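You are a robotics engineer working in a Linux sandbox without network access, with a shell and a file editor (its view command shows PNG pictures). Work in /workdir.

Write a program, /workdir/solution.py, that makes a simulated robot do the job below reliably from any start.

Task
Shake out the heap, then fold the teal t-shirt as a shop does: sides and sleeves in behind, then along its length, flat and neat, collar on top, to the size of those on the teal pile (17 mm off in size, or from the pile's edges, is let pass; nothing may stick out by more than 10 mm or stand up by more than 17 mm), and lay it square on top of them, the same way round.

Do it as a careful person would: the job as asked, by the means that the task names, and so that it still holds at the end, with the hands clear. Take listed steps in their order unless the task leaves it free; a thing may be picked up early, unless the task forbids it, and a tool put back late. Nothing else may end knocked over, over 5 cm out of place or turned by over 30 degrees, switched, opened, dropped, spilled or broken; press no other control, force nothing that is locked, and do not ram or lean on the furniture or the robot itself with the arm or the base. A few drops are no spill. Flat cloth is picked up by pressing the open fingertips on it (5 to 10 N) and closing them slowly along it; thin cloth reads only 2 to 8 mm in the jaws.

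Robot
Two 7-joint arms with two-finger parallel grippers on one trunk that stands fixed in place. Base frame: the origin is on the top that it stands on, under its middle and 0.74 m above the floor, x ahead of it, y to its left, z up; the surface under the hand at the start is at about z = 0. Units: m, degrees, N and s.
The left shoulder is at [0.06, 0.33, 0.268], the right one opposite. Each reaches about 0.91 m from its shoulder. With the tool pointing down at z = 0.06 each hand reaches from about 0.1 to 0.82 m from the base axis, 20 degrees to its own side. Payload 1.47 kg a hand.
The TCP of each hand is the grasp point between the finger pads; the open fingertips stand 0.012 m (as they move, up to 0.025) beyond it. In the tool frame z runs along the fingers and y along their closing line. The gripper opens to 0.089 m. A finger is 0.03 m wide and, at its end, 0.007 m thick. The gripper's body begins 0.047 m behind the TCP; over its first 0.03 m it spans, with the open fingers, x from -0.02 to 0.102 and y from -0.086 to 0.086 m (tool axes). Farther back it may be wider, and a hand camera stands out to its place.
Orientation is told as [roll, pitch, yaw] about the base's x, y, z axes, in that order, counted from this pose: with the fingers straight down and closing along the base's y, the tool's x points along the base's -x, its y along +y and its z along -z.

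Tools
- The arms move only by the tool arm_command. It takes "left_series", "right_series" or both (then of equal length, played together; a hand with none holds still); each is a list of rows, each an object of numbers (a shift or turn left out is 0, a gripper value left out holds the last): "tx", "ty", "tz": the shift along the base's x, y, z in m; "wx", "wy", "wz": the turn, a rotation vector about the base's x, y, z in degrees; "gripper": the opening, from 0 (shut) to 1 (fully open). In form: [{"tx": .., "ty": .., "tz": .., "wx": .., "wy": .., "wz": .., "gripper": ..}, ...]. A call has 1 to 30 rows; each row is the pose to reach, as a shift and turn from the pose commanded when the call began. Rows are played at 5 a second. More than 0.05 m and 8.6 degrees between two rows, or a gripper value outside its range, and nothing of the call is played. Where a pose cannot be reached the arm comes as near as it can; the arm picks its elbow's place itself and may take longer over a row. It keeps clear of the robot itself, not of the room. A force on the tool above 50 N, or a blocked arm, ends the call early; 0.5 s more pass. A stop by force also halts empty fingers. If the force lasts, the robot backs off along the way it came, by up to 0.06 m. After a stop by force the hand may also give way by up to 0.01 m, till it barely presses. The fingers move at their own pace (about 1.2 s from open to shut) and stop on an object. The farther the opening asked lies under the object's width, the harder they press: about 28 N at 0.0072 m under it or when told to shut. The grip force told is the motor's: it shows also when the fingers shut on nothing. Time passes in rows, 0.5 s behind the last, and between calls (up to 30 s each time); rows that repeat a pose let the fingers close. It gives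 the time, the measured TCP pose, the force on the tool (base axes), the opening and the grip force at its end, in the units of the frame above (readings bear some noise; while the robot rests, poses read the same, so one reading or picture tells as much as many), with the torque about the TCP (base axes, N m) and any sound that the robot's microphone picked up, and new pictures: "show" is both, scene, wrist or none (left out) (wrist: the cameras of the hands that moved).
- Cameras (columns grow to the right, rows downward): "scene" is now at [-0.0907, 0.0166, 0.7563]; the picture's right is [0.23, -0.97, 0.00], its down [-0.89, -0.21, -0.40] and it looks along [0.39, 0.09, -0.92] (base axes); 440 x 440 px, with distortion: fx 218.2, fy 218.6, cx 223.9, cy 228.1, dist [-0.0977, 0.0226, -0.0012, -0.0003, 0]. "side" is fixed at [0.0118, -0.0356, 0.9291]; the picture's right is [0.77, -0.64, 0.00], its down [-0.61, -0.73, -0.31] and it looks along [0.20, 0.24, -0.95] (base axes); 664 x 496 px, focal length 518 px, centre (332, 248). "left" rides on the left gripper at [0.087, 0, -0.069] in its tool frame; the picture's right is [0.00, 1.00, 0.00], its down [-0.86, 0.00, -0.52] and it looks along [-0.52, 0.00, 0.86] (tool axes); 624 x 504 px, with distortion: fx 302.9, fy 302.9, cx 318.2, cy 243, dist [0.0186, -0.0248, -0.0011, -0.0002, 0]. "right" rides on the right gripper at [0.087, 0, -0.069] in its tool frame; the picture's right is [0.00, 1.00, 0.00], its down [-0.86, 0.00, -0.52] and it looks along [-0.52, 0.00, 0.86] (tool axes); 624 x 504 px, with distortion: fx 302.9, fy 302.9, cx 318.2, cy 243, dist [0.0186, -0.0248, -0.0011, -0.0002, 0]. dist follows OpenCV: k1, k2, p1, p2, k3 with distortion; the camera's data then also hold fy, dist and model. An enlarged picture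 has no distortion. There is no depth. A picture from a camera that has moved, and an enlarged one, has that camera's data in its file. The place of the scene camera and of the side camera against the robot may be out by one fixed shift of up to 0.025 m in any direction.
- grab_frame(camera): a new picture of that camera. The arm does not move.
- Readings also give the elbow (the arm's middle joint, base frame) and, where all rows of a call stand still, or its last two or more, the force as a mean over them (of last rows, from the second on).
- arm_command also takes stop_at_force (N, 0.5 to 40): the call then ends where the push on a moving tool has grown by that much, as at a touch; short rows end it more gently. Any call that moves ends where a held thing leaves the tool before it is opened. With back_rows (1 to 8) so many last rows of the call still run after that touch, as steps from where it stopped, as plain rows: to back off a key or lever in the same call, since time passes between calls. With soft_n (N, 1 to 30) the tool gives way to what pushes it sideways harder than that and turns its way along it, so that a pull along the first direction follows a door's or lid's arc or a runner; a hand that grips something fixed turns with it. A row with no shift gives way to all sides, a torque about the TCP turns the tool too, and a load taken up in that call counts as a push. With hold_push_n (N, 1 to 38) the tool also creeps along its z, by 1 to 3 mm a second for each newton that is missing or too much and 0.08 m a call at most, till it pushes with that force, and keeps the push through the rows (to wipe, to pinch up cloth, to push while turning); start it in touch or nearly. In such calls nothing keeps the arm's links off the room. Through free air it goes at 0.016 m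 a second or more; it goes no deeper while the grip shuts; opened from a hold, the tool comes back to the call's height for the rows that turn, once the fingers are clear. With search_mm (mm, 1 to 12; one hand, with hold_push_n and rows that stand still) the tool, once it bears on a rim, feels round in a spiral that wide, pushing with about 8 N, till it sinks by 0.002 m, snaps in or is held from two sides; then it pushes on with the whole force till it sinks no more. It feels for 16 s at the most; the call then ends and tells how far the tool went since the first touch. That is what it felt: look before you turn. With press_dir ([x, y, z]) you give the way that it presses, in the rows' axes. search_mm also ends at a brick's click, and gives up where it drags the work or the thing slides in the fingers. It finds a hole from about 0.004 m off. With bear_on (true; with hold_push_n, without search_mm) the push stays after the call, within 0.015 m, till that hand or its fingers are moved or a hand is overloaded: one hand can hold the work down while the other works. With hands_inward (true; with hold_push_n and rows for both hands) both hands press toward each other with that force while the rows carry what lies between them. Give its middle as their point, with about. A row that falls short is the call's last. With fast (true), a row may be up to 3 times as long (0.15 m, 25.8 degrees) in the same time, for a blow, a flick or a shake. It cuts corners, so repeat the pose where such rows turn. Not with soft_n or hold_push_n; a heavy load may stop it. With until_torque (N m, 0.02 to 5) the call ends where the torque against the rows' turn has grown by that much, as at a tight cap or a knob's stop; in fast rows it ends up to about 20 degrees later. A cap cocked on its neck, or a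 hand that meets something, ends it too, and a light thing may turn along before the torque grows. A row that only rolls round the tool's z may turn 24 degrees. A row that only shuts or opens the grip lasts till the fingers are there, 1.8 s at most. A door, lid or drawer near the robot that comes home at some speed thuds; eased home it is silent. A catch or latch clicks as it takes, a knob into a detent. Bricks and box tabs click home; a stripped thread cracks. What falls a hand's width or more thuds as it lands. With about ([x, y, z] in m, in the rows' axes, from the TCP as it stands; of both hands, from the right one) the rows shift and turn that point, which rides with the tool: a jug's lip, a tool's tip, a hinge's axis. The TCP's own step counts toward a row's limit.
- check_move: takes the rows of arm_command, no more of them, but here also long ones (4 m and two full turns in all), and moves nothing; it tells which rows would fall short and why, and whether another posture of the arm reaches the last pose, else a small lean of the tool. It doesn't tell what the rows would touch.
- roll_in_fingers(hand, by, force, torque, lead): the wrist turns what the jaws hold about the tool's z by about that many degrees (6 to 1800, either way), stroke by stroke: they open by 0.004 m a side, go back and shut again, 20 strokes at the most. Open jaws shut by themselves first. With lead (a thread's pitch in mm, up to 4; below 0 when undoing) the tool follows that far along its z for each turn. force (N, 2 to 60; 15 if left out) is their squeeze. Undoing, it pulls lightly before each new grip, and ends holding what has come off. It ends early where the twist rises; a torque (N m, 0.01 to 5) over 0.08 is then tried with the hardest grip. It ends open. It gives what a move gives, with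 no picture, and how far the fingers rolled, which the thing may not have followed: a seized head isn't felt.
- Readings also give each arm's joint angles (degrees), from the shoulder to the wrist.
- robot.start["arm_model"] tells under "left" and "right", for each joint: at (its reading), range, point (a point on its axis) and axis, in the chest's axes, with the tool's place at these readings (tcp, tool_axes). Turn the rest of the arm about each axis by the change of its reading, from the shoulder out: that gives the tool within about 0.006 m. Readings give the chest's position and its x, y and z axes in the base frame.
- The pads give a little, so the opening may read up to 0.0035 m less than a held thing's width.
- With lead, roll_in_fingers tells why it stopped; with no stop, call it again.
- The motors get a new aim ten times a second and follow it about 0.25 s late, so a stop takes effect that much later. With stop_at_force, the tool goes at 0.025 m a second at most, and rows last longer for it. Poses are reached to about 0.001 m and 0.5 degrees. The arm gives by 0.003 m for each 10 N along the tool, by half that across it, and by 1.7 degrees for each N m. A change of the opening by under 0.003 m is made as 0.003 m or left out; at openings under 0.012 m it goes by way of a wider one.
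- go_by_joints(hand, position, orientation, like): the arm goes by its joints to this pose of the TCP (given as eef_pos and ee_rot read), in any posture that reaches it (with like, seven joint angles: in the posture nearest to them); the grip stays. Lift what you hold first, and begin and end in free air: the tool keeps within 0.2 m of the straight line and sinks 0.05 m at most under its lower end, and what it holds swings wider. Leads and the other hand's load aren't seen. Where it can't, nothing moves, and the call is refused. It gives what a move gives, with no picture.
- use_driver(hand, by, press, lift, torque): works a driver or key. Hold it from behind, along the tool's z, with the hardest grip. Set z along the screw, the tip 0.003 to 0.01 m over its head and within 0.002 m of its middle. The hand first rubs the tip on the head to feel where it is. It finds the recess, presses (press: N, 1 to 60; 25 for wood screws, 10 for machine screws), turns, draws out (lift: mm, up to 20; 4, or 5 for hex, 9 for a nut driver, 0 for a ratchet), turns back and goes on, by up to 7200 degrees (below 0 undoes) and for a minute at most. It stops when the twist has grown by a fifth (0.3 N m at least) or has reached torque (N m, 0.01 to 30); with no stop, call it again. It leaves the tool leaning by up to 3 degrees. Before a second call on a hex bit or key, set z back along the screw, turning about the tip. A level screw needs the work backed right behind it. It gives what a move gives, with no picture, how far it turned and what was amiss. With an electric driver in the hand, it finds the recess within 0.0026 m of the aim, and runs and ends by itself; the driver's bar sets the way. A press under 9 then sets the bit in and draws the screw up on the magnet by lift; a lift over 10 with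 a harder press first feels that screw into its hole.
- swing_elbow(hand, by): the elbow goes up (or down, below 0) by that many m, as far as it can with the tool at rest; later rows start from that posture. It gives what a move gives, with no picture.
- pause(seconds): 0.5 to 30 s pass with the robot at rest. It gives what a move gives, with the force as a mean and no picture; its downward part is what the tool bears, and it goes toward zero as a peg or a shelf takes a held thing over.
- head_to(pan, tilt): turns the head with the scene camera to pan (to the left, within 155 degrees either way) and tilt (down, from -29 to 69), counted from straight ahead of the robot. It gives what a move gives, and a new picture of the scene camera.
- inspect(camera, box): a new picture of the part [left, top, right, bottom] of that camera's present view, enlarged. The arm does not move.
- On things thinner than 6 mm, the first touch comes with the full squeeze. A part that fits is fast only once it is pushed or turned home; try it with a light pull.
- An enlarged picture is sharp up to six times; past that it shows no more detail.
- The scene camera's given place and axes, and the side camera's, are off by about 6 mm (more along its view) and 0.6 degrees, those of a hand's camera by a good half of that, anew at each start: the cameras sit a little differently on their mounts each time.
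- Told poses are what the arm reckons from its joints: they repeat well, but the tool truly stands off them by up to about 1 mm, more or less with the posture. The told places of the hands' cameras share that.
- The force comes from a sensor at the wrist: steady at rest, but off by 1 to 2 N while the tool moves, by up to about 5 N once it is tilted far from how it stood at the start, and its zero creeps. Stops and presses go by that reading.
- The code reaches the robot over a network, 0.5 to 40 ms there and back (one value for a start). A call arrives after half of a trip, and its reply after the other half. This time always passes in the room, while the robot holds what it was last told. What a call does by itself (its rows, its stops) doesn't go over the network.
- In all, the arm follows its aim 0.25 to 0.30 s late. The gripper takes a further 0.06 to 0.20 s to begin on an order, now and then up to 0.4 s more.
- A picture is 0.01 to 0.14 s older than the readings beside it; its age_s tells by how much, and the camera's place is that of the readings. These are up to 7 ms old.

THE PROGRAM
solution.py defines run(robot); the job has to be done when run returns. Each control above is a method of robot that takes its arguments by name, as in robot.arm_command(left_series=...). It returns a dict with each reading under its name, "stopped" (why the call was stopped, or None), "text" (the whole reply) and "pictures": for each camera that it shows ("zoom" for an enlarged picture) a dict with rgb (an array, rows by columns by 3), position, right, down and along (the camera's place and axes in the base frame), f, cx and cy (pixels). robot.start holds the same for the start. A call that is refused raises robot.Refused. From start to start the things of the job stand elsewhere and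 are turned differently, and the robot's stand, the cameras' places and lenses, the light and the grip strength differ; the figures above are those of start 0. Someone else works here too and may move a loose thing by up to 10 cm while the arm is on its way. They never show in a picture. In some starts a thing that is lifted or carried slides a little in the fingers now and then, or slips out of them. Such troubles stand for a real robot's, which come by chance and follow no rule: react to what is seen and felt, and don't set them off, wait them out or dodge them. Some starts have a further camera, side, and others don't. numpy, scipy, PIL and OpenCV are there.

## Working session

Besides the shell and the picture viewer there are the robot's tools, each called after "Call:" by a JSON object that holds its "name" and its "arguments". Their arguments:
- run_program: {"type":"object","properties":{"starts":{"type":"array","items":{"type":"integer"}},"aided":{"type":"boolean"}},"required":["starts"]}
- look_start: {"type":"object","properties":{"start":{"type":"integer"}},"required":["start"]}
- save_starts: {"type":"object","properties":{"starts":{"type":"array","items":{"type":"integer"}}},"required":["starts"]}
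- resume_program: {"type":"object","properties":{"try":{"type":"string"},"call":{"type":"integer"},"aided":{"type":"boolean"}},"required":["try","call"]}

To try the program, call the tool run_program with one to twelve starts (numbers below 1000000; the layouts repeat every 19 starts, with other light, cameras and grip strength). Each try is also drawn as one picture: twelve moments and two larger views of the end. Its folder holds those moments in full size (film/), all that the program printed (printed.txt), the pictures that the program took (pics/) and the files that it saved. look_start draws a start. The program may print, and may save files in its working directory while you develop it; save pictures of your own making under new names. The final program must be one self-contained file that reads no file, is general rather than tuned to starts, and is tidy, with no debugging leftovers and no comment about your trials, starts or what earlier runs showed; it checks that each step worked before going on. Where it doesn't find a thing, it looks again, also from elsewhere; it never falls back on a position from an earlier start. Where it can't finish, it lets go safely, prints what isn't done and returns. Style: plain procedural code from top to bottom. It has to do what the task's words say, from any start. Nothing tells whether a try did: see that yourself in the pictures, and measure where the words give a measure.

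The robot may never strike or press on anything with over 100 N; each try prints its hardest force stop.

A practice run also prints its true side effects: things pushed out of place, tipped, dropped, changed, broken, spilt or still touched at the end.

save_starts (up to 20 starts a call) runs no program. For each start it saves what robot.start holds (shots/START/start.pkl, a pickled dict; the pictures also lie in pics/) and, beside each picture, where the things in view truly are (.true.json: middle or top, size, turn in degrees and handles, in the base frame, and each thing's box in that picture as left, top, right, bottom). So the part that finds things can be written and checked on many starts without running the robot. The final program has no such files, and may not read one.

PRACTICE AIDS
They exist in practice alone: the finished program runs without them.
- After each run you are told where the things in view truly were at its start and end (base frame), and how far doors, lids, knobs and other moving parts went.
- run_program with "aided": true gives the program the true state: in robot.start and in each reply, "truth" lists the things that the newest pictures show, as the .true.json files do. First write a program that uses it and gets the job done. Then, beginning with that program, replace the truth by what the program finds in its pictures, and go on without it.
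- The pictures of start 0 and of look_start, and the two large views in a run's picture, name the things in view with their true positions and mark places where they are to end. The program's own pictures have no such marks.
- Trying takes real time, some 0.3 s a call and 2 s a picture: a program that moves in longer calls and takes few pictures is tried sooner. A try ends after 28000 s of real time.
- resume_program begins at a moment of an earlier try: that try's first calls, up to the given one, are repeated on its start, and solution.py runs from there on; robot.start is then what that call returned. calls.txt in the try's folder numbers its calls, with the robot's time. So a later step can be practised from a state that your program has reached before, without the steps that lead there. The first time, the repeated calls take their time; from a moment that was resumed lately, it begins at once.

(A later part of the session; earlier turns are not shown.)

```bash
cd /workdir && sed -n 1,420p src/d_job.py
```

```text
# ---------------------------------------------------------------- looking about
def picture(robot, h, calibrate=False):
    reply = robot.grab_frame(camera=h)
    truth(reply)  #dbg
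    pic = reply['pictures'][h]
    if calibrate and opening(h) > FULL - 0.001:
        note_mount(h, pic)
    return dict(pic, position=pic['position'] + measured(h)[1] @ S['mount'][h])


def look_from_above(robot, points, height, hands=HANDS, sway=0.0):
    h, V = viewpoint(points, height, hands, sway)
    travel(robot, {h: V, OTHER[h]: resting(OTHER[h])} if len(hands) == 2 else {h: V}, FULL)
    return (h, V), picture(robot, h, calibrate=True)


def turn_head(robot, target):
    d = np.asarray(target) - S['head']
    reply = robot.head_to(pan=float(angle(d)), tilt=float(min(np.degrees(np.arctan2(-d[2], norm(d[:2]))), 66.0)))
    return take_reading(reply)['pictures']['scene']


def on_table(p, walls_only=False):
    """How far places lie inside the table's edges, or only inside its walls."""
    return np.min([offset - p @ normal for normal, offset, wall in S['edges'] if wall or not walls_only] + [0.95 - norm(p - [0.06, 0.0])], 0)


def off_pile(p):
    """How far places lie outside the pile."""
    if not S['pile']:
        return np.ones(np.shape(p)[:-1])
    pile = S['pile']
    return np.maximum(np.abs((p - pile['centre']) @ pile['up']) - pile['length'] / 2,
                      np.abs((p - pile['centre']) @ left_of(pile['up'])) - pile['width'] / 2)


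def off_clutter(p):
    """How far places lie from the other things on the table."""
    cells = np.clip(np.round((p - ROOM[0, 0]) / 0.01).astype(int), 0, len(ROOM) - 1)
    return S['clutter'][cells[..., 1], cells[..., 0]]


def obstacles(p):
    """How far places lie from the table's edges, the robot and the other things."""
    gaps = [offset - p @ normal - (0.035 if wall else 0.0) for normal, offset, wall in S['edges']]
    gaps += [norm(p - base) - 0.085 for base in BASE.values()] + [norm(p - [0.02, 0.0]) - 0.11]
    return np.min(gaps + [off_clutter(p) - 0.02], 0)


def clearance(p):
    """How far places lie from all that the spread shirt has to keep off."""
    return np.minimum(obstacles(p), off_pile(p) - 0.02)


def teal_patches(pic, G, z):
    return patches(opened((sample(pic, tealness(pic), G, z) > 0.06) & (on_table(G) > -0.06) & (off_pile(G) > 0.012), 3), G)


def head_search(robot):
    """Rough place of the loose shirt, from the head."""
    travel(robot, {h: resting(h) for h in HANDS}, FULL)
    for a in (0, 50, -50):
        pic = turn_head(robot, np.r_[0.4 * unit(a), 0])
        found = patches((sample(pic, tealness(pic), ROOM, 0.02) > 0.06) & (on_table(ROOM) > -0.05) & (off_pile(ROOM) > 0.05), ROOM)
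        if found:
            return widened(found[0], 0.04)
    raise Spoilt('the shirt is nowhere to be seen')


def widened(o, by):
    return o + by * normed(o - middle(o))


def see_shirt(robot, name='', z=0.003):
    """A picture of the whole shirt from above, and its outline."""
    if S['seen'] is None:
        for attempt in range(4):
            _, pic = look_from_above(robot, S['shirt'], np.clip(0.3 + 0.45 * np.ptp(S['shirt'], axis=0).max(), 0.4, 0.53))
            G = grid(middle(S['shirt']), 0.45, 0.002)
            found = teal_patches(pic, G, z)
            if not found:
                S['shirt'] = head_search(robot)
                continue
            o = found[0]
            keep(name, pic, o, z)  #dbg
            cut = filled(o, G) & grown(sample(pic, past_fingers(pic), G, z) < 0.5, 3)
            S['shirt'], S['seen'] = np.vstack([o] + [ring(p, 0.06) for p in G[cut][::10]]), (pic, o)
            if not cut.any() or attempt > 1:
                break
    if S['seen'] is None:
        raise Spoilt('the shirt is nowhere to be seen')
    return S['seen']


def relief(robot, view, centre, low, high, name=''):
    """Two pictures from either side of a viewpoint, a grid over a place and the heights there."""
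    h, V = view
    aside = np.r_[0.035 * unit(V[3] + 90), 0, 0, 0, 0]
    if norm((V + aside - S['aim'][h])[:2]) > norm((V - aside - S['aim'][h])[:2]):
        aside = -aside
    travel(robot, {h: V + aside, OTHER[h]: resting(OTHER[h])}, FULL)
    pics = [picture(robot, h)]
    glide(robot, {h: S['aim'][h] - 2 * aside}, {h: S['aim'][h] - 2 * aside})
    pics.append(picture(robot, h))
    G = grid(centre, 0.18, 0.001)
    H = heights(pics, G, low - 0.006, high)
    keep_relief(name, pics, G, H, low)  #dbg
    return pics, G, H


def pile_in(pic, near, top):
    """The pile's place, direction and size, if it shows in this picture."""
    G = grid(near, 0.4, 0.002)
    found = patches(opened((sample(pic, tealness(pic), G, top - 0.005) > 0.06) & (on_table(G) > -0.06), 3), G, 0.025)
    for o in sorted(found, key=lambda o: norm(middle(o) - near)):
        pose = print_pose(pic, o, top)
        if pose and area(o) < 0.06 and area(o) > 0.85 * np.prod(cv2.minAreaRect(o.astype(np.float32))[1]):
            disc, up = pose
            up = up * np.sign(up @ S['pile']['up'] if S['pile'] else extent(o, disc, up, 0.05) - extent(o, disc, -up, 0.05))
            if S['piled']:
                up = unit(straightest(o, angle(up), 15))
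            back, left, right = (extent(o, disc, u, 0.05) for u in (-up, left_of(up), -left_of(up)))
            front = ((o - disc) @ up).max()
            return dict(centre=disc + (front - back) / 2 * up + (left - right) / 2 * left_of(up), up=up, length=front + back + 0.01, width=left + right + 0.007)


def note_clutter(view):
    """Adds the things that a view shows on the table, apart from the teal ones, to the map of distances from them."""
    table = view['seen'] & (on_table(ROOM) > 0.04)
    teal = np.any([filled(cv2.convexHull(o.astype(np.float32))[:, 0], ROOM) for o in patches(view['teal'], ROOM, 0.001)] + [view['teal']], 0)
    if (table & ~teal).sum() > 300:
        clutter = opened(table & ~teal & (view['warm'] > np.median(view['warm'][table & ~teal]) + 0.6), 4)
        S['clutter'] = np.minimum(S['clutter'], cv2.distanceTransform((~clutter).astype(np.uint8), cv2.DIST_L2, 5) * 0.01)
        log('clutter', clutter.sum(), *((ROOM[clutter].min(0), ROOM[clutter].max(0)) if clutter.any() else ())) if clutter.any() else 0  #dbg


PILE_TOP = 0.04       # till it is measured


def find_pile(robot, guesses, unseen=None):
    """Looks at the likely places, then at the parts of the table not yet seen, till the pile is found."""
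    guesses, unseen = list(guesses), on_table(ROOM) > 0.08 if unseen is None else unseen
    for _ in range(6):
        target = guesses.pop(0) if guesses else ROOM[np.unravel_index(blur(unseen, 9).argmax(), unseen.shape)]
        stand, pic = look_from_above(robot, ring(target, 0.16), 0.4, sway=0.035)
        view = top_view(pic, past_fingers(pic) & past_robot(pic))
        note_clutter(view)
        unseen = unseen & ~view['seen'] & (norm(ROOM - target) > 0.1)
        save('search', pic['rgb'][::2, ::2, ::-1])  #dbg
        pile = pile_in(pic, target, S['pile'].get('top', PILE_TOP) + 0.025 * S['piled'])
        if pile:
            log('pile', {k: np.round(v, 3).tolist() for k, v in pile.items()}, round(angle(pile['up']), 1))  #dbg
            S['pile'] = dict(S['pile'] or dict(pile, top=PILE_TOP), centre=pile['centre'], up=pile['up'], view=stand)
            S['pushed'] = False
            return pile
        guesses += [middle(o) for o in patches(view['teal'] & (on_table(ROOM) > 0), ROOM, 0.008)
                    if min(norm(middle(o) - p) for p in [target] + guesses) > 0.05 and norm(middle(o) - middle(S['shirt'])) > 0.15]
    raise Halt('the pile is nowhere to be seen')


def gauge_pile(robot):
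    """Measures the pile's height, and with it its place and size anew."""
    pile = S['pile']
    pics, G, H = relief(robot, pile['view'], pile['centre'], 0.0, 0.09, 'pile')
    pile['top'] = float(np.median(H[norm(G - pile['centre']) < 0.07]))
    seen = [pile_in(pic, pile['centre'], pile['top']) or pile for pic in pics]
    pile.update({key: np.mean([one[key] for one in seen], 0) for key in ('centre', 'up', 'length', 'width')})
    log('gauged', {k: np.round(v, 3).tolist() for k, v in pile.items() if k != 'view'}, round(angle(pile['up']), 1))  #dbg


def survey(robot):
    """Finds the table's edges, the heap, the pile and the other things."""
    pics = robot.start['pictures']
    S['head'] = np.array(pics['scene']['position'])
    for h in HANDS:
        note_mount(h, pics[h])
    heads = [pics['scene']] + [turn_head(robot, np.r_[0.3 * unit(a), 0]) for a in (65, -40)]
    heads = [top_view(pic, past_robot(pic)) for pic in heads]
    hands = [top_view(pics[h], past_robot(pics[h]) & past_fingers(pics[h])) for h in HANDS]
    S['edges'] = table_edges(heads, hands, np.array([0.25, 0.1]))
    inside = on_table(ROOM) > 0
    teal = patches(heads[0]['teal'] & inside, ROOM, 0.0015) or patches(np.any([v['teal'] for v in heads + hands], 0) & inside, ROOM, 0.0015)
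    if not teal:
        raise Spoilt('no teal cloth is to be seen')
    prints = [np.sum(filled(o, ROOM) & ~heads[0]['teal']) > 25 for o in teal]
    loose = int(np.argmin(prints))
    S['shirt'] = ring(middle(teal[loose]), 0.16)
    seen = np.any([v['seen'] for v in heads + hands], 0)
    S['clutter'] = np.ones(ROOM.shape[:2])
    for view in heads:
        note_clutter(view)
    log('shirt', [np.round(middle(o), 2) for o in teal], prints)  #dbg
    for h in HANDS[::-1]:
        jump(robot, h, resting(h))
    unseen = (on_table(ROOM) > 0.08) & ~seen & (np.min([norm(ROOM - p) for p in (*BASE.values(), [0, 0])], 0) > 0.14)
    find_pile(robot, [middle(o) for k, o in enumerate(teal) if k != loose and area(o) > 0.015], unseen)
    gauge_pile(robot)


# ---------------------------------------------------------------- shaking out
BODY_WIDTH, BODY_LENGTH, SHOULDER_LENGTH = 0.32, 0.43, 0.406       # the last is taken 0.09 m beside the middle
FOOTPRINT = np.array([(s, side * t) for side in (1, -1) for s, t in ((-0.22, 0.0), (-0.22, 0.08), (-0.22, 0.16), (-0.15, 0.16), (-0.08, 0.16), (0.0, 0.165),
                                                                     (0.07, 0.2), (0.125, 0.2), (0.17, 0.13), (0.215, 0.05))])
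HIGH = 0.37
# Places along the spread shirt and heights of the hands as they lay it by its sleeves, and by its hem.
BY_SLEEVES = ((-0.1, 0.355), (-0.2, 0.35), (-0.18, 0.30), (-0.075, 0.18), (0.045, 0.04), (0.11, 0.006))
BY_HEM = ((-0.17, 0.08), (-0.05, 0.3), (0.08, 0.45), (0.23, 0.445), (0.19, 0.40), (0.06, 0.25), (-0.1, 0.06), (-0.2, 0.006))


def footprint(centre, e):
    return centre + FOOTPRINT[:, :1] * e + FOOTPRINT[:, 1:] * left_of(e)


def working_room(centre, e):
    """How much room (below 0) the hands lack to lay the shirt out at this place and make its folds there."""
    d = left_of(e)
    def room(folds, spins):
        ways = [arc((centre + s0 * e + t0 * d, centre + s1 * e + t1 * d, along, 0.01), 3, 0.5, 0) for s0, t0, s1, t1, along in folds]
        return max(share_out(ways, 12, spins)[0], -0.03)
    needed = [room([(-0.228, t, 0.17, t, d) for t in (0.072, -0.072)], NO_SPINS) + 0.004]
    needed += [room([(0.1, side * 0.2, 0.1, -side * 0.01, e), (-0.2, side * 0.155, -0.2, side * 0.04, e)], CORNER_SPINS) for side in (1, -1)]
    for half, stroke in ((0.235, BY_SLEEVES[1::2]), (0.145, BY_HEM[3::2])):
        needed += [min(slack(h, V), norm(V[:2] - BASE[h]) - 0.14) for s, z in stroke for h, V in holding([(centre + s * e, z)], S['sign'] * e, half)[0].items()]
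    log('   place', np.round(centre, 2), round(angle(e)), np.round(needed, 3)) if P.get('v') else 0  #dbg
    return min(min(needed) - 0.016, 0)


def work_place():
    """Middle and direction for the spread shirt. It is turned over on its way to the pile, so its collar points against the pile's."""
    S['sign'] = -1 if S['pile']['up'][0] > 0 else 1
    C = ROOM[(on_table(ROOM) > 0.15) & (ROOM[..., 0] > 0.25)]
    options = []
    for a in np.arange(-40.0, 41.0, 10.0):
        e, across = S['sign'] * unit(a), unit(a + 90)
        reach = np.array([norm(C + s * e + side * 0.07 * across - BASE[h]) for s in (-0.21, 0.2) for h, side in zip(HANDS, (1, -1))])
        sides = np.max([np.min([np.maximum(norm(C + 0.1 * e + 0.2 * side * across - BASE[h]), norm(C - 0.2 * e + 0.15 * side * across - BASE[OTHER[h]]))
                                for h in HANDS], 0) for side in (1, -1)], 0)
        clear = np.minimum(*(clearance(C[:, None] + k * footprint(0, e)).min(1) for k in (1, 0.5)))
        score = (np.minimum(clear, 0.015) + 0.2 * np.minimum(reach.min(0) - 0.28, 0) - 0.15 * np.maximum(np.maximum(reach.max(0), sides), 0.74)
                 - 2e-4 * abs(a) - 3e-4 * max(abs(wrap(angle(-e) - angle(S['pile']['up']))) - 35, 0))
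        for _ in range(4):
            k = np.argmax(score + 0.01 * clear - 0.02 * reach.max(0))
            options.append((score[k], C[k], e))
            score[norm(C - C[k]) < 0.016] = -1
    best = None
    for bound, centre, e in sorted(options, key=lambda option: -option[0])[:14]:
        if best is None or bound > best[0] + 0.002:
            score = bound + working_room(centre, e)
            best = (score, centre, e) if best is None or score > best[0] else best
    log('work place', np.round(best[1], 3), round(angle(best[2])), round(best[0], 3))  #dbg
    return best[1:]


def shaking_place():
    """Where the shirt is held up: over the work place, and turned so that the head sees one of its faces."""
    centre, e = S['place']
    view = angle(centre - S['head'][:2])
    return centre, unit(np.clip(angle(S['sign'] * e), view - 25, view + 25))


def end_of(o, tip, toward):
    """A place to pinch at a tip of the cloth, and the way inward from it."""
    q = o[norm(o - tip) < 0.035].mean(0)
    inward = normed(toward - q)
    return q + 0.006 * inward, inward


SPINS = (0.0, 30.0, -30.0, 60.0, -60.0)
CORNER_SPINS = (0.0,), (0.0, 25.0, -25.0, 50.0, -50.0)


def end_stance(q, inward):
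    return np.array([[q[0], q[1], 0.002, angle(inward), 0, 0]])


def reach_ends(ends, orders=(HANDS, HANDS[::-1])):
    """The room and the stances for taking two ends of the cloth at once and lifting them."""
    options = []
    for order in orders:
        room, ways = share_out([end_stance(*end) for end in ends], spins=(SPINS, SPINS), orders=[order])
        grips = {h: V[0] for h, V in ways.items()}
        options.append((min(room, room_along(lifting(grips)[0]) + 0.012) if room > 0 else room, grips))
    return max(options, key=lambda option: option[0])


def pinch_ends(robot, ends, orders=(HANDS, HANDS[::-1]), least=0.005):
    """Takes two ends of the cloth at once, if there is room for that."""
    room, grips = reach_ends(ends, orders)
    log('both ends: room', round(room, 3), {h: np.round(V, 2).tolist() for h, V in grips.items()})  #dbg
    if room > least:
        pinch(robot, grips, {h: inward for h, (_, inward) in zip(grips, ends)}, 0.03, push=6.0)
    return room > least


def draw_out(robot, ends):
    """Takes one end with one hand and draws the cloth out in a line, then takes the end that trails with the other. Tells whether there was room."""
    centre, ahead = shaking_place()
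    options = []
    for (h, side), ((end, inward), (other, _)) in itertools.product(zip(HANDS, (1, -1)), (ends, ends[::-1])):
        V, room, _ = (best[0] for best in postures(h, end_stance(end, inward), 1, SPINS))
        u = unit(angle(end - other) + np.arange(-40.0, 41.0, 5.0))
        goals, tails = other + 0.5 * u, other + 0.18 * u
        rooms = np.min([clearance(other + k * u) + 0.08 - 0.2 * k for k in (0.25, 0.4, 0.5)] + [norm(goals - base) - 0.3 for base in BASE.values()]
                       + [0.72 - norm(tails - BASE[OTHER[h]]), 0.65 - norm(goals - BASE[h]), 0.1 * side * u[:, 1]], 0)
        k = np.argmax(np.minimum(rooms, 0.04) + 0.03 * u @ u[8])
        across = side * left_of(ahead)
        aloft = [np.r_[end, 0.3], np.r_[centre - 0.15 * across, 0.38], np.r_[centre - 0.02 * across, 0.25], np.r_[centre + 0.24 * across, 0.06]]
        for bound, way, cam, behind in ((rooms[k], [np.r_[goals[k], 0.06]], V[0, 3], goals[k] + 0.3 * normed(end - goals[k])),
                                        (0.01 - 1e-3 * norm(end - BASE[h]), aloft, np.clip(V[0, 3], -60, 60), centre - 0.16 * across)):
            way = [V[0], raised(V[0], 0.035) - np.r_[0.03 * inward, 0, 0, 0, 0], *free_way(h, through(way, 0.09), cam)]
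            free = room_along([{h: W, OTHER[h]: resting(OTHER[h])} for W in way]) + 0.008
            options.append((min(room, bound, free), h, way, inward, behind))
    room, h, way, inward, behind = max(options, key=lambda option: option[0])
    goal, second = way[-1][:2], OTHER[h]
    log('draw', h, np.round(goal, 3), round(room, 3), len(way))  #dbg
    if room < 0:
        return False
    travel(robot, {h: raised(way[0], HOVER), second: resting(second)}, 0.03)
    pinch(robot, {h: way[0]}, {h: inward}, 0.03, push=5.5)
    glide(robot, *[{h: W} for W in way[1:]])
    _, pic = look_from_above(robot, ring(behind, 0.17), 0.42, [second])
    found = teal_patches(pic, grid(behind, 0.4, 0.002), 0.003)
    if not found or opening(h) < 0.001:
        raise Halt('the shirt slipped from the hand')
    o = found[0]
    keep('dragged', pic, o, 0.003)  #dbg
    q, inward = end_of(o, o[norm(o - goal).argmax()], goal)
    V, rooms, costs = postures(second, end_stance(q, inward), 25, SPINS)
    rooms = np.minimum(rooms, apart(limbs(second, V[:, 0])[0], limbs(h, S['aim'][h])[0]))
    if rooms.max() < 0.005:
        raise Halt('the trailing end is out of reach')
    pinch(robot, {second: V[np.argmax(rooms - costs), 0]}, {second: inward}, 0.03, push=5.5)
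    return True


def sleeve_directions(o):
    """If an outline is that of the open shirt, the two directions in which its sleeves lie farthest."""
    centre = filled(o, ROOM)
    misfits = {a: np.mean([abs(depth_in(o, p)) for p in footprint(ROOM[centre].mean(0), unit(a))]) for a in range(0, 360, 10)}
    e = unit(min(misfits, key=misfits.get))
    log('misfit', round(min(misfits.values()), 3), round(angle(e)))  #dbg
    return [0.3 * e + left_of(e), 0.3 * e - left_of(e)] if min(misfits.values()) < 0.018 else []


def take_heap(robot):
    """Takes two ends of the cloth: its sleeves if they show, else the end that lies farthest in the likely direction, or those farthest apart."""
    _, o = see_shirt(robot, 'heap')
    free = o[off_pile(o) > 0.04]
    if not len(free):
        raise Spoilt('the shirt lies too near to the pile')
    def ends_at(*tips):
        return [end_of(o, tip, middle(o)) for tip in (*tips, free[norm(free - tips[0]).argmax()])[:2]]
    tips = [free[(free @ u).argmax()] for u in sleeve_directions(o) or S['likely']] or [free[norm(free[:, None] - free).max(1).argmax()]]
    S['likely'] = []
    if not (pinch_ends(robot, ends_at(*tips)) or draw_out(robot, ends_at(*tips)) or draw_out(robot, ends_at(free[norm(free - S['place'][0]).argmin()]))):
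        raise Spoilt('the shirt is out of reach')


def lay_aside(robot, h):
    """Draws what hangs from a hand out in a line over the work place, and lets go of it."""
    grip(robot, [OTHER[h]], 0.04)
    past_slips(robot, {OTHER[h]: raised(S['aim'][OTHER[h]], 0.01)})
    travel(robot, {OTHER[h]: resting(OTHER[h])}, FULL)
    centre, ahead = shaking_place()
    options = []
    for u in unit(np.arange(0.0, 360.0, 30.0)):
        way = free_way(h, through([S['aim'][h][:3], np.r_[S['aim'][h][:2], 0.33], np.r_[centre - 0.2 * u, 0.36], np.r_[centre + 0.22 * u, 0.02]], 0.07))[1:]
        way[:, 3] += np.linspace(S['aim'][h][3] - way[0, 3], 0, len(way))
        room = room_along([{h: V, OTHER[h]: S['aim'][OTHER[h]]} for V in way])
        clear = clearance(centre + np.outer([-0.25, 0, 0.25], u)).min()
        options.append((min(room, 0.02) + 0.3 * min(clear, 0.05) - 0.008 * abs(u @ ahead) - 2e-4 * len(way), way, u))
    _, way, u = max(options, key=lambda option: option[0])
    log('lay aside', h, round(angle(u)), round(_, 3))  #dbg
    S['shirt'] = np.vstack([ring(centre + k * u, 0.1) for k in (-0.2, 0.17)])
    past_slips(robot, *[{h: V} for V in way])
    grip(robot, [h], 0.04)


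def holding(marks, ahead, half, cams=(None, None), spacing=0.04):
    """Legs for both hands, side by side, through marks (place, height)."""
    points = through([np.r_[p, z] for p, z in marks], spacing)
    ways = [free_way(h, points + np.r_[side * half * left_of(ahead), 0], cam) for h, side, cam in zip(HANDS, (1, -1), cams)]
    return [dict(zip(HANDS, pair)) for pair in zip(*ways)]


def lifting(grips):
    """Legs that bring both hands from their grips to holding the shirt up, their half distance and their cameras' directions there."""
    centre, ahead = shaking_place()
    turn = wrap(angle(left_of(ahead)) - angle(grips['left'] - grips['right']))
    cams = []
    for h, side in zip(HANDS, (1, -1)):
        az = angle(centre + side * 0.2 * left_of(ahead) - BASE[h])
        cams.append(az + np.clip(grips[h][3] + turn - az, -100, 100))
    half = np.clip(norm(grips['left'][:2] - grips['right'][:2]) / 2 - 0.015, 0.11, 0.19)
    return [{h: raised(grips[h], 0.05) for h in HANDS}] + holding([(centre, 0.25), (centre, HIGH)], ahead, half, cams, 0.2), half, cams


def lettering(rgb, G):
    """How plainly pale lettering shows under the disc, in an upright view of the hanging shirt (G: sideways, downward)."""
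    r, g, b = blur(rgb, 0.8).transpose(2, 0, 1)
    found = patches(opened(tealness(dict(rgb=rgb)) > 0.025, 5), G)
    if not found:
        return 0.0
    o = found[0]
    top = np.mean([o[np.argmin(o[:, 1] + 3 * np.abs(o[:, 0] - t)), 1] for t in (-0.1, 0.1)])
    inside = filled(cv2.convexHull(o.astype(np.float32))[:, 0], G) & (np.abs(G[..., 0]) < 0.1) & (np.abs(G[..., 1] - top - 0.08) < 0.075)
    disc = opened(inside & (r > 1.4 * b) & (r > 1.3 * np.median(r[inside])), 7)
    x, bottom = (np.median(G[disc][:, 0]), G[disc][:, 1].max()) if disc.any() else (0.0, top + 0.02)
    bright, pale = (cv2.morphologyEx(image, cv2.MORPH_TOPHAT, np.ones((17, 1), np.uint8)) for image in (np.log(r + 5), 3 * r / (g + 5)))
    band = (np.abs(G[..., 1] - bottom - 0.024) < 0.022) & (np.abs(G[..., 0] - x) < 0.05) & ~grown(disc, 7)
    return np.median((np.minimum(bright, pale) * band).max(0)[band.any(0)])


def front_shows(robot):
    """Whether the front of the held shirt faces the head."""
    centre, ahead = shaking_place()
    G = grid([0.0, 0.1], 0.2, 0.002)
    places = np.dstack([centre + G[..., :1] * left_of(ahead), HIGH - G[..., 1]])
```

```bash
cd /workdir && sed -n 420,780p src/d_job.py
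```

```text
    places = np.dstack([centre + G[..., :1] * left_of(ahead), HIGH - G[..., 1]])
    pic = turn_head(robot, np.r_[centre, HIGH - 0.15])
    uv = np.clip(project(pic, places).reshape(-1, 2), 0, np.array(pic['rgb'].shape[1::-1]) - 1)
    pic = robot.inspect(camera='scene', box=[int(a) for a in np.r_[uv.min(0), uv.max(0)]])['pictures']['zoom']
    rgb = sample(pic, pic['rgb'], places[..., :2], places[..., 2])
    save('hang', rgb[..., ::-1])  #dbg
    log('lettering', round(lettering(rgb, G), 2))  #dbg
    return lettering(rgb, G) > 0.27


def hold_up(robot):
    """Lifts the shirt by the two ends held, stretches it and shakes it. Returns the hands' half distance and their cameras' directions."""
    centre, ahead = shaking_place()
    legs, half, cams = lifting(S['aim'])
    glide(robot, *legs)
    slackened = force('right') - force('left')
    pull = 0.0
    while half < 0.29 and pull < 1.6:
        half += 0.02 if pull < 0.5 else 0.01
        glide(robot, *holding([(centre, HIGH)], ahead, half, cams))
        pull = (force('right') - force('left') - slackened)[:2] @ left_of(ahead) / 2
    log('stretch', round(half, 3), round(pull, 1))  #dbg
    if pull < 1.0:
        raise Halt('the shirt is not held by both hands')
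    half -= 0.006
    top = holding([(centre, HIGH)], ahead, half, cams)[0]
    low = {h: V + np.r_[0.02 * ahead, -0.07, 0, 0, 0] for h, V in top.items()}
    glide(robot, low, top, low, top, step=0.14, turn=24, fast=True)
    return half, cams


def setting_down(line, u, order, half):
    """Legs that turn the held shirt till its ends lie on a line, the first hand's farther along u, and set them down."""
    centre, ahead = shaking_place()
    side = 1 if order == HANDS else -1
    turn = wrap(angle(side * u) - angle(left_of(ahead)))
    legs = [dict(S['aim'])]
    for k, z, apart_by in ((0.25, 0.33, min(half, 0.18)), (0.6, 0.25, min(half, 0.18)), (0.9, 0.16, half), (1.0, 0.05, half), (1.0, 0.01, half)):
        cams = [S['aim'][h][3] + k * (wrap(angle(line + (1 if h == order[0] else -1) * half * u - BASE[h])) - S['aim'][h][3]) for h in HANDS]
        legs += holding([(centre + k * (line - centre), z)], unit(angle(ahead) + k * turn), apart_by, cams)
    return legs


def change_hands(robot, taut):
    """Turns the shirt round: sets the sleeves down, one beyond the other, and takes each with the other hand. Tells whether there was room."""
    centre, _ = shaking_place()
    options = []
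    for shift, swing, half in itertools.product(grid([0, 0], 0.06, 0.06).reshape(-1, 2), (0, -12, 12), np.unique(np.minimum([0.2, 0.17], taut - 0.005))):
        line = centre + shift
        u = unit(angle(line - [0.06, 0.0]) + swing)
        clear = clearance(line + np.outer([-half, 0, half], u)).min()
        reach = max(norm(line + half * u - base) for base in BASE.values())
        options.append((min(clear - 0.04, 0) - 0.2 * max(reach, 0.72) - 0.05 * abs(line[1]) + 0.2 * half - 2e-4 * abs(swing), line, u, half))
    best = None
    for bound, line, u, half in sorted(options, key=lambda option: -option[0])[:10]:
        for order in (HANDS, HANDS[::-1]):
            if best is None or bound + 0.016 > best[0]:
                legs = setting_down(line, u, order, half)
                room = room_along(legs)
                if best is None or bound + room > best[0]:
                    room = min(room, reach_ends([(line + half * u, -u), (line - half * u, u)], [order[::-1]])[0], 0.016)
                    best = (bound + room, legs, u, order, room) if best is None or bound + room > best[0] else best
    _, legs, u, order, room = best
    log('change hands: room', round(room, 3), order, {h: np.round(V, 2).tolist() for h, V in legs[-1].items()}, S['last']['time'])  #dbg
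    if room < -0.003:
        return False
    past_slips(robot, *legs[1:])
    tips = [S['aim'][h][:2] for h in order]
    past_slips(robot, dict(S['aim'], gap=0.025, rows=3), {h: raised(V, 0.06) for h, V in S['aim'].items()})
    S['shirt'], S['seen'] = np.vstack([ring(p, r) for p, r in zip(tips + [np.mean(tips, 0)], (0.04, 0.04, 0.17))]), None
    _, o = see_shirt(robot, 'turned')
    ends = [end_of(o, o[np.argmax(o @ (side * u) - norm(o - tip))], middle(o)) for tip, side in zip(tips, (1, -1))]
    if not pinch_ends(robot, ends, [order[::-1]], 0.0):
        raise Spoilt('the sleeves are out of reach')
    return True


def spread(robot):
    """Holds the shirt up by its sleeves, shakes it and lays it face down."""
    take_heap(robot)
    half, cams = hold_up(robot)
    wrong_side = S.pop('face up', False) or half > 0.175 and front_shows(robot) != (S['sign'] < 0)
    if wrong_side and change_hands(robot, half):
        half, cams = hold_up(robot)
    centre, e = S['place']
    cams = [cam + wrap(angle(S['sign'] * e) - angle(shaking_place()[1])) for cam in cams]
    past_slips(robot, *holding([(centre + s * e, height) for s, height in BY_SLEEVES], S['sign'] * e, half, cams), step=0.049)
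    tell('laid')  #dbg
    grip(robot, HANDS, 0.03)
    S['shirt'], S['seen'], S['e'] = footprint(centre + 0.04 * e, e) + np.outer(FOOTPRINT[:, 1] * (FOOTPRINT[:, 0] > 0) * 0.2, left_of(e)), None, e
    S['likely'] = [-e]


def hem_of(o, e):
    """The stretch of an outline that is most like the hem, other than the edge toward e: its misfit, its corners and the way inward from it."""
    options = []
    for turn in np.arange(-120.0, 121.0, 15.0):
        u = unit(angle(e) + turn)
        a, b = (o[(o @ (side * 0.8 * left_of(u) - u)).argmax()] for side in (1, -1))
        inward = -left_of(normed(a - b))
        bent = np.mean([abs(depth_in(o, p)) for p in np.linspace(a, b, 9)]) + 0.5 * ((a - o) @ inward).max()
        sides = [np.mean([abs(depth_in(o, p + s * inward)) for s in (0.04, 0.08, 0.12, 0.16)]) for p in (a, b)]
        misfit = 0.5 * max(abs(norm(a - b) - BODY_WIDTH + 0.02) - 0.02, 0) + 2 * bent + min(sides) + 0.3 * max(sides)
        options.append((misfit + 2e-5 * abs(turn), (a, b), inward))
    return min(options, key=lambda option: option[0])


def lay_by_hem(robot):
    """Lifts the shirt by the corners of its hem, so that the collar falls open, and lays it out."""
    _, o = see_shirt(robot, 'first')
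    (centre, e), sign = S['place'], S['sign']
    misfit, corners, inward = hem_of(o, e)
    log('hem', round(misfit, 3), round(norm(corners[0] - corners[1]), 3), np.round(corners, 3).tolist(), round(wrap(angle(inward) - angle(e))), 'area', round(area(o), 4))  #dbg
    if misfit > 0.07 or area(o) < 0.045:
        raise Spoilt('the hem does not lie open')
    corners, across = corners[::sign], sign * left_of(inward)
    spots = [corner + P['hem_in'] * inward - side * 0.02 * across for corner, side in zip(corners, (1, -1))]
    room, ways = share_out([np.array([[*q, 0.002, angle(across), 0, 0]]) for q in spots], orders=[HANDS], spins=[(0.0, 15.0, -15.0)] * 2)
    log('hem room', round(room, 3), {h: np.round(V[0], 3).tolist() for h, V in ways.items()})  #dbg
    if room > 0 and inward @ e > 0.87 and misfit < 0.045:
        pinch(robot, {h: V[0] for h, V in ways.items()}, {h: inward for h in HANDS}, 0.026, push=5.5)
        half, cams = norm(spots[0] - spots[1]) / 2 + P['taut'], [S['aim'][h][3] for h in HANDS]
        legs, marks, turn = [{h: raised(V, 0.03) for h, V in S['aim'].items()}], BY_HEM, angle(e) - angle(inward)
    elif pinch_ends(robot, [end_of(o, corner, np.mean(corners, 0) + 0.15 * inward) for corner in corners]):
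        half, cams = hold_up(robot)
        legs, marks, turn = [], BY_HEM[2:], angle(sign * e) - angle(shaking_place()[1])
    else:
        raise Spoilt('the hem is out of reach')
    glide(robot, *legs, *holding([(centre + s * e, z) for s, z in marks], sign * e, half, np.add(cams, wrap(turn)), P['speed']), step=0.049)
    tell('laid')  #dbg
    clear = {h: V - np.r_[0.015 * e, 0, 0, 0, 0] for h, V in S['aim'].items()}
    glide(robot, dict(S['aim'], gap=0.02, rows=3), dict(clear, rows=2), {h: raised(V, 0.05) for h, V in clear.items()})
    S['shirt'], S['seen'], S['e'] = footprint(centre, e), None, e
    S['likely'] = [e]


# ---------------------------------------------------------------- folding
def arc(fold, count, rise, scoop):
    """Stances that take an edge over. At first the fingers lean toward the way they go, by scoop."""
    p, q, along, z = fold
    k = np.linspace(0, 1, count)[:, None]
    u, r = normed(q - p), norm(q - p) / 2
    return np.c_[p + u * r * (1 - np.cos(np.pi * k)), 0.001 + (z - 0.001) * k + rise * r * np.sin(np.pi * k),
                 np.full(count, angle(along)), u * scoop * (1 - k)]


def turn_over(robot, folds, gap=0.03, push=7.0, rise=0.45, scoop=0.0, wipe=(0.025, 0.0), spins=NO_SPINS):
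    """Takes one or two edges over, each (from, to, the edge's direction, height to let go at). Tells whether there was room."""
    def wiped(V, onward):
        return V + np.r_[wipe[0] * onward, wipe[1], 0, 0, 0]
    ways = [arc(fold, 5, rise, scoop) for fold in folds]
    room, ways = share_out([np.vstack([V, wiped(V[-1], normed(V[-1, :2] - V[0, :2]))]) for V in ways], spins=spins)
    log('turn over: room', round(room, 3), {h: (np.round(V[0], 3).tolist(), np.round(V[-1], 3).tolist()) for h, V in ways.items()})  #dbg
    if room < -0.003:
        return False
    onward = {h: normed(q - p) for h, (p, q, _, _) in zip(ways, folds)}
    pinch(robot, {h: V[0] for h, V in ways.items()}, onward, gap, push)
    count = int(max(norm(q - p) for p, q, _, _ in folds) / 0.02) + 4
    rows = {h: np.c_[arc(fold, count, rise, 0)[:, :3], np.linspace(V[0, 3:], V[-1, 3:], count)] for fold, (h, V) in zip(folds, ways.items())}
    legs = [{h: V[i] for h, V in rows.items()} for i in range(1, count)]
    past_slips(robot, *legs)
    tell('over', list(ways))  #dbg
    clear = {h: wiped(V, onward[h]) for h, V in legs[-1].items()}
    past_slips(robot, dict(legs[-1], gap=0.02, rows=3), dict(clear, rows=2), {h: raised(V, 0.05) for h, V in clear.items()})
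    return True


def check_open(robot):
    """Makes sure that the shirt lies open and face down, and notes its middle line."""
    pic, o = see_shirt(robot, 'open')
    m, e, width = body_frame(o, S['e'])
    d = left_of(e)
    lengths = [extent(o, m + side * 0.09 * d, e) for side in (1, -1)]
    sleeves = [o[((o - m) @ (side * d + 0.1 * e)).argmax()] for side in (1, -1)]  #dbg
    log('open', round(angle(e)), np.round(m, 3), 'width', round(width, 3), 'lengths', np.round(lengths, 3), round(((o - m) @ e).max(), 3), 'sleeves', np.round((sleeves - m) @ d, 3), 'area', round(area(o), 4))  #dbg
    if abs(width - BODY_WIDTH) > 0.025 or min(lengths) < SHOULDER_LENGTH - 0.05:
        raise Spoilt('the shirt does not lie open')
    if sum(map(area, printed(pic, o, 0.003))) > 0.002:
        S['face up'] = True
        raise Spoilt('the shirt lies face up')
    neck = np.mean([o[np.argmax(o @ e - (side * (o - m) @ d < 0))] for side in (1, -1)], 0)
    log('neck', np.round((neck - m) @ d, 3))  #dbg
    S['hem'], S['e'] = m, normed(0.3 * e + 0.7 * normed(neck - m))


def fold_side(robot, out, lines):
    """Folds a side onto the back, on a line that lies so far out from the middle at the hem and at the sleeve."""
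    m, e = S['hem'], S['e']
    def over(s, t, z, onward=0.0):
        crease = np.interp(s, (0.03, 0.32), lines + P['side_c'])
        return m + s * e + t * out, m + (s + onward) * e + (2 * crease - t) * out, e, z
    for attempt in range(4):
        _, o = see_shirt(robot, 'side', z=0.006)
        s, t = (o - m) @ e, (o - m) @ out
        log('side', np.round(lines, 3), np.round([extent(o, m + k * e, out) - np.interp(k, (0.03, 0.32), lines) for k in (0.02, 0.07, 0.13, 0.2, 0.26, 0.32, 0.36)], 3),  #dbg
            'other', np.round([extent(o, m + k * e, -out) for k in (0.02, 0.2, 0.32)], 3))  #dbg
        if t.max() < lines[1] + 0.035:
            return
        whole = min(extent(o, m + k * e, out, 0.015) for k in (0.03, 0.3)) > lines.max() + 0.035
        near = norm(o - o[np.argmax(t - 0.3 * np.abs(s - 0.32) * whole)]) < 0.02
        sleeve = s[near].mean(), t[near].mean() - P['side_in']
        if whole:
            corner = 0.02 - extent(o, m + (t[s < 0.05].max() - 0.025) * out, -e)
            both = [over(*sleeve, P['sleeve_z']), over(corner, extent(o, m + corner * e, out) - 0.006, 0.008)]
        if not (whole and turn_over(robot, both, spins=CORNER_SPINS, **P['side'])):
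            if not turn_over(robot, [over(*sleeve, 0.012, P['slant'] * 2 * (sleeve[1] - lines[1]) * whole)], **P['side']):
                raise Spoilt('a side is out of reach')
    raise Spoilt('a side stays out')


def fold_first_side(robot):
    fold_side(robot, left_of(S['e']), (S['pile']['width'] - np.array(P['narrower'])) / 2)
    S['likely'] = []


def fold_second_side(robot):
    """Folds the other side, at the pile's width from where the first fold has come to lie."""
    _, o = see_shirt(robot, 'side', z=0.006)
    m, e = S['hem'], S['e']
    widths = S['pile']['width'] - np.array(P['narrower'])
    folded = np.array([np.mean([extent(o, m + s * e, left_of(e)) for s in places]) for places in ((0.02, 0.04), (0.26, 0.3, 0.34))])
    fold_side(robot, -left_of(e), widths - np.clip(folded, widths / 2 - 0.015, widths / 2 + 0.015))


def fold_length(robot):
    """Folds the hem over toward the collar."""
    _, o = see_shirt(robot, 'strip', z=0.006)
    e = min(unit(angle(S['e']) + np.arange(-15.0, 15.1, 0.25)), key=lambda u: np.ptp(o @ left_of(u)))
    d, c = left_of(e), middle(o)
    back, top = extent(o, c, -e, 0.07), ((o - c) @ e).max()
    if abs(top + back - S['pile']['length']) < 0.04:
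        return
    places = c + np.outer([0.02 - back, -0.08, 0.0, top - 0.14, top - 0.1, top - 0.06], e)
    sides = np.array([[extent(o, p, side * d) for side in (1, -1)] for p in places])
    widths, hem = sides.sum(1), places[0] + sides[0] @ [0.5, -0.5] * d
    log('strip widths', np.round(widths, 3), 'middles', np.round(sides @ [0.5, -0.5], 3), 'length', round(top + back, 3), 'all', round(np.ptp(o @ d), 3), round(wrap(angle(e) - angle(S['e'])), 1))  #dbg
    if np.abs(widths - S['pile']['width']).max() > 0.05 or top + back < BODY_LENGTH - 0.06:
        raise Spoilt('the sides are not folded in evenly')
    line = ((o - hem) @ e).max() - S['pile']['length'] + P['shorter']
    def over(t):
        s = 0.004 - extent(o, hem + t * d, -e, 0.015)
        return hem + s * e + t * d, hem + (2 * line - s - P['len_c']) * e + t * d, d, 0.016
    folds = [over(side * max(widths[0] / 2 - P['len_in'], 0.066)) for side in (1, -1)]
    if not any(turn_over(robot, folds, spins=(spins, spins), **P['len']) for spins in ((0.0, 12.0, -12.0), CORNER_SPINS[1])):
        raise Spoilt('the hem is out of reach')
    S['shirt'], S['e'] = widened(o[(o - hem) @ e > line], 0.02), e
    if P['rounds'] >= 0:  #dbg
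        centre = middle(S['shirt'])  #dbg
        pics, G, H = relief(robot, viewpoint(ring(centre, 0.16), 0.35, sway=0.035), centre, 0.0, 0.07, 'packet')  #dbg


# ---------------------------------------------------------------- onto the pile
def packet(o, e):
    """Middle of the fold, direction to the collar, length and width of the folded shirt."""
    e = unit(straightest(o, angle(e), 25))
    d, c = left_of(e), middle(o)
    c = c - (extent(o, c, -e, 0.06) - 0.04) * e
    sides = extent(o, c, d, 0.025), extent(o, c, -d, 0.025)
    fold = c - 0.04 * e + (sides[0] - sides[1]) / 2 * d
    return fold, e, ((o - fold) @ e).max(), np.ptp(o @ d)


# Share of the way to the pile and height as the folded shirt is lifted; way along the pile and height as it is laid; both in its own lengths.
LIFT = np.array([(0, 0), (0, 0.2), (0.02, 0.6), (0.12, 0.95), (0.33, 1.22), (0.66, 1.3)])
LAY = np.array([(1.07, 1.1), (1.07, 0.96), (0.87, 0.76), (0.69, 0.56), (0.5, 0.37), (0.33, 0.21), (0.16, 0.07), (0, 0), (-0.09, 0.02)])


def carrying_way(fold, e, length, centre, up, rough=False):
    """The room and both hands' stances for lifting the folded shirt by its fold and laying it, collar first, on a pile."""
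    start = np.r_[fold + P['c_in'] * e, 0.001, angle(e), 0, 0]
    end = np.r_[centre - ((S['pile']['length'] + length) / 4 - P['bite']) * up, S['pile']['top'] + P['c_z'], angle(e) + wrap(angle(-up) - angle(e)), 0, 0]
    options = []
    for tip in (0, 15, 30) if up[0] < 0 else (0,):
        lay = end + np.c_[LAY[:, :1] * (length - 0.01) * up, LAY[:, 1] * (length - 0.015), np.zeros(len(LAY)),
                          np.maximum(tip, np.clip(1.15 - 1.3 * LAY[:, :1], 0, 1) * P['tip']) * up]
        lift = start + LIFT[:, :1] * (lay[0] - start)
        lift[:, 2] = start[2] + LIFT[:, 1] * length
        way = np.vstack([lift, lay])[[0, 3, 6, 10, 14] if rough else slice(None)]
        half = P['c_half'] + P['c_taut'] * (way[:, 2:3] > 0.01)
        ways = [way + np.c_[side * S['sign'] * half * unit(way[:, 3] + 90), np.tile([0, 90.0, 0, 0], (len(way), 1))] for side in (1, -1)]
        room, ways = share_out(ways, keep=12 if rough else 30, orders=[HANDS], leans=STEADY_LEAN if rough else SLOW_LEAN)
        options.append((room - 1e-4 * tip, room, ways))
    return max(options, key=lambda option: option[0])[1:]


def slide(centre, heading, goal, turn, count):
    """Places and headings of a thing that slides on an arc to a goal while it turns evenly."""
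    f = np.linspace(0, 1, count)
    turn = np.asarray(turn, float)[..., None] + 1e-3
    chord = (goal - centre) @ [1, 1j]
    way = (np.exp(1j * np.radians(turn) * f) - 1) / (np.exp(1j * np.radians(turn)) - 1) * chord[..., None]
    return centre[..., None, :] + np.stack([way.real, way.imag], -1), np.asarray(heading)[..., None] + turn * f


RIM = np.array([(a, b) for a in (-0.5, -0.25, 0, 0.25, 0.5) for b in (-0.5, -0.25, 0, 0.25, 0.5) if 0.5 in (abs(a), abs(b))])
NOWHERE = np.array([9.0, 9.0])


def sliding_rooms(start, goals, turns, shirt):
    """The room that the pile has at the stages of some slides, from the things around it and from the folded shirt's middle."""
    centres, headings = slide(*start, goals, turns, 9)
    up = unit(headings)[..., None, :]
    rim = centres[..., None, :] + RIM[:, :1] * S['pile']['length'] * up + RIM[:, 1:] * S['pile']['width'] * left_of(up)
    return np.minimum(obstacles(rim) + 0.02, norm(rim - shirt) - 0.15).min(-1)


def finger_places(laden):
    """Pairs of places on the pile's rim, along and across it, where the open fingers can push: on one edge, or astride a corner.
    With the shirt on top they keep off the corners of its thick end, and stand evenly about the others."""
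    half = np.array([S['pile']['length'], S['pile']['width']]) / 2
    corners = np.array([(1, 1), (1, -1), (-1, 1), (-1, -1)])[:2 if laden else 4]
    return np.array([half * corner - FULL * corner * unit(cant) * np.eye(2) for corner in corners for cant in ((45,) if laden else (25, 45, 65))]
                    + [half * side + np.outer([aside + FULL / 2, aside - FULL / 2], left_of(side))
                       for side in unit(np.arange(0, 360, 90)) for aside in (0, 0.028, -0.028)])


def steering(fingers, start, goal, turn):
    """The direction in which fingers at these places push, and how far (degrees) a slide of the pile is from slipping off them."""
    (centre, heading), n = start, normed(left_of(fingers[1] - fingers[0]))
    n = angle(-n * np.sign(n @ fingers[0]))
    course = angle(goal - centre) - heading - turn / 2
    levers = unit(course) @ left_of(fingers).T - np.asarray(0.0064 * np.radians(turn) / (norm(goal - centre) + 1e-6))[..., None]
    grip_angle = 20 if round(n) % 90 == 0 else 50
    return n, np.minimum(480 * np.minimum(levers.max(-1), -levers.min(-1)), grip_angle - np.abs(wrap(course - n)))


def push_risks(start, goals, turns, shirt):
    """For each pair of finger places, the risks in pushing the pile to some goals; 1 where it or the hand would lack room.
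    The folded shirt's middle is NOWHERE when it lies on the pile."""
    centres, headings = slide(*start, goals, turns, 7)
    up, rooms = unit(headings), sliding_rooms(start, goals, turns, shirt)
    free = rooms.min(-1) > np.minimum(rooms[:, 0] - 0.003, 0.008)
    brushing = 0.5 * np.maximum(0.028 - rooms[:, 2:].min(-1), 0)
    risks = []
    for fingers in finger_places(shirt is NOWHERE):
        n, margin = steering(fingers, start, goals, turns)
        k = np.flatnonzero(free & (margin > -4))
        hand, u = centres[k] + fingers[:, 0].mean() * up[k] + fingers[:, 1].mean() * left_of(up[k]), unit(headings[k] + n)
        wrist = {h: norm(hand - 0.085 * u - BASE[h]) for h in HANDS}
        room = np.max([np.min([wrist[h] - 0.25, 0.7 - wrist[h], wrist[OTHER[h]] - 0.19, norm(hand - 0.05 * u - shirt) - 0.15], (0, 2)) for h in HANDS], 0)
        room = np.minimum(room, on_table(hand[:, 0] - (0.165 if shirt is NOWHERE else 0.1) * u[:, 0], walls_only=True) - 0.025)
        risks.append(np.ones(len(free)))
        risks[-1][k] = np.where(room > 0, 1e-4 * np.maximum(12 - margin[k], 0) ** 2 + 0.4 * np.maximum(0.015 - room, 0) + brushing[k], 1.0)
    return np.array(risks)


def pushing_way(fingers, goal, turn):
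    """The room, the hand and its stances for pushing the pile to a goal by its lowest shirt, with the open fingertips just off the table."""
    centres, headings = slide(*pile_pose(), goal, turn, 9)
    places = centres + fingers[:, 0].mean() * unit(headings) + fingers[:, 1].mean() * unit(headings + 90)
    headings = headings + steering(fingers, pile_pose(), goal, turn)[0]
    u, options = unit(headings), []
    for h, (rank, lean), cam in itertools.product(HANDS, enumerate((10.0, 6.0, 13.0)), (180.0,) if S['piled'] else (180.0, 0.0)):
        c, s = unit(lean)
        tips = places - (0.015 * c * (1 + min(6 * s, 1)) - 0.0125 * s) * u
        V = np.c_[tips, np.full(len(u), 0.003 - 0.0125 * c), headings, lean * u]
        V[:, 3] += stance(h, tips[0], 0, headings[0] + cam)[3] - headings[0]
        V = np.vstack([V[0] - np.r_[0.035 * u[0], 0, 0, 0, 0], V])
        room = min(slack_alone(h, np.vstack([V, raised(V[[0, -1]], 0.11)])).min(), off_clutter(V[:, :2]).min() - 0.04)
        options.append((min(room, 0.008) + 0.1 * min(room, ENOUGH) - 0.001 * rank + 1e-5 * cam, room, h, V))
    return max(options, key=lambda option: option[0])[1:]
```

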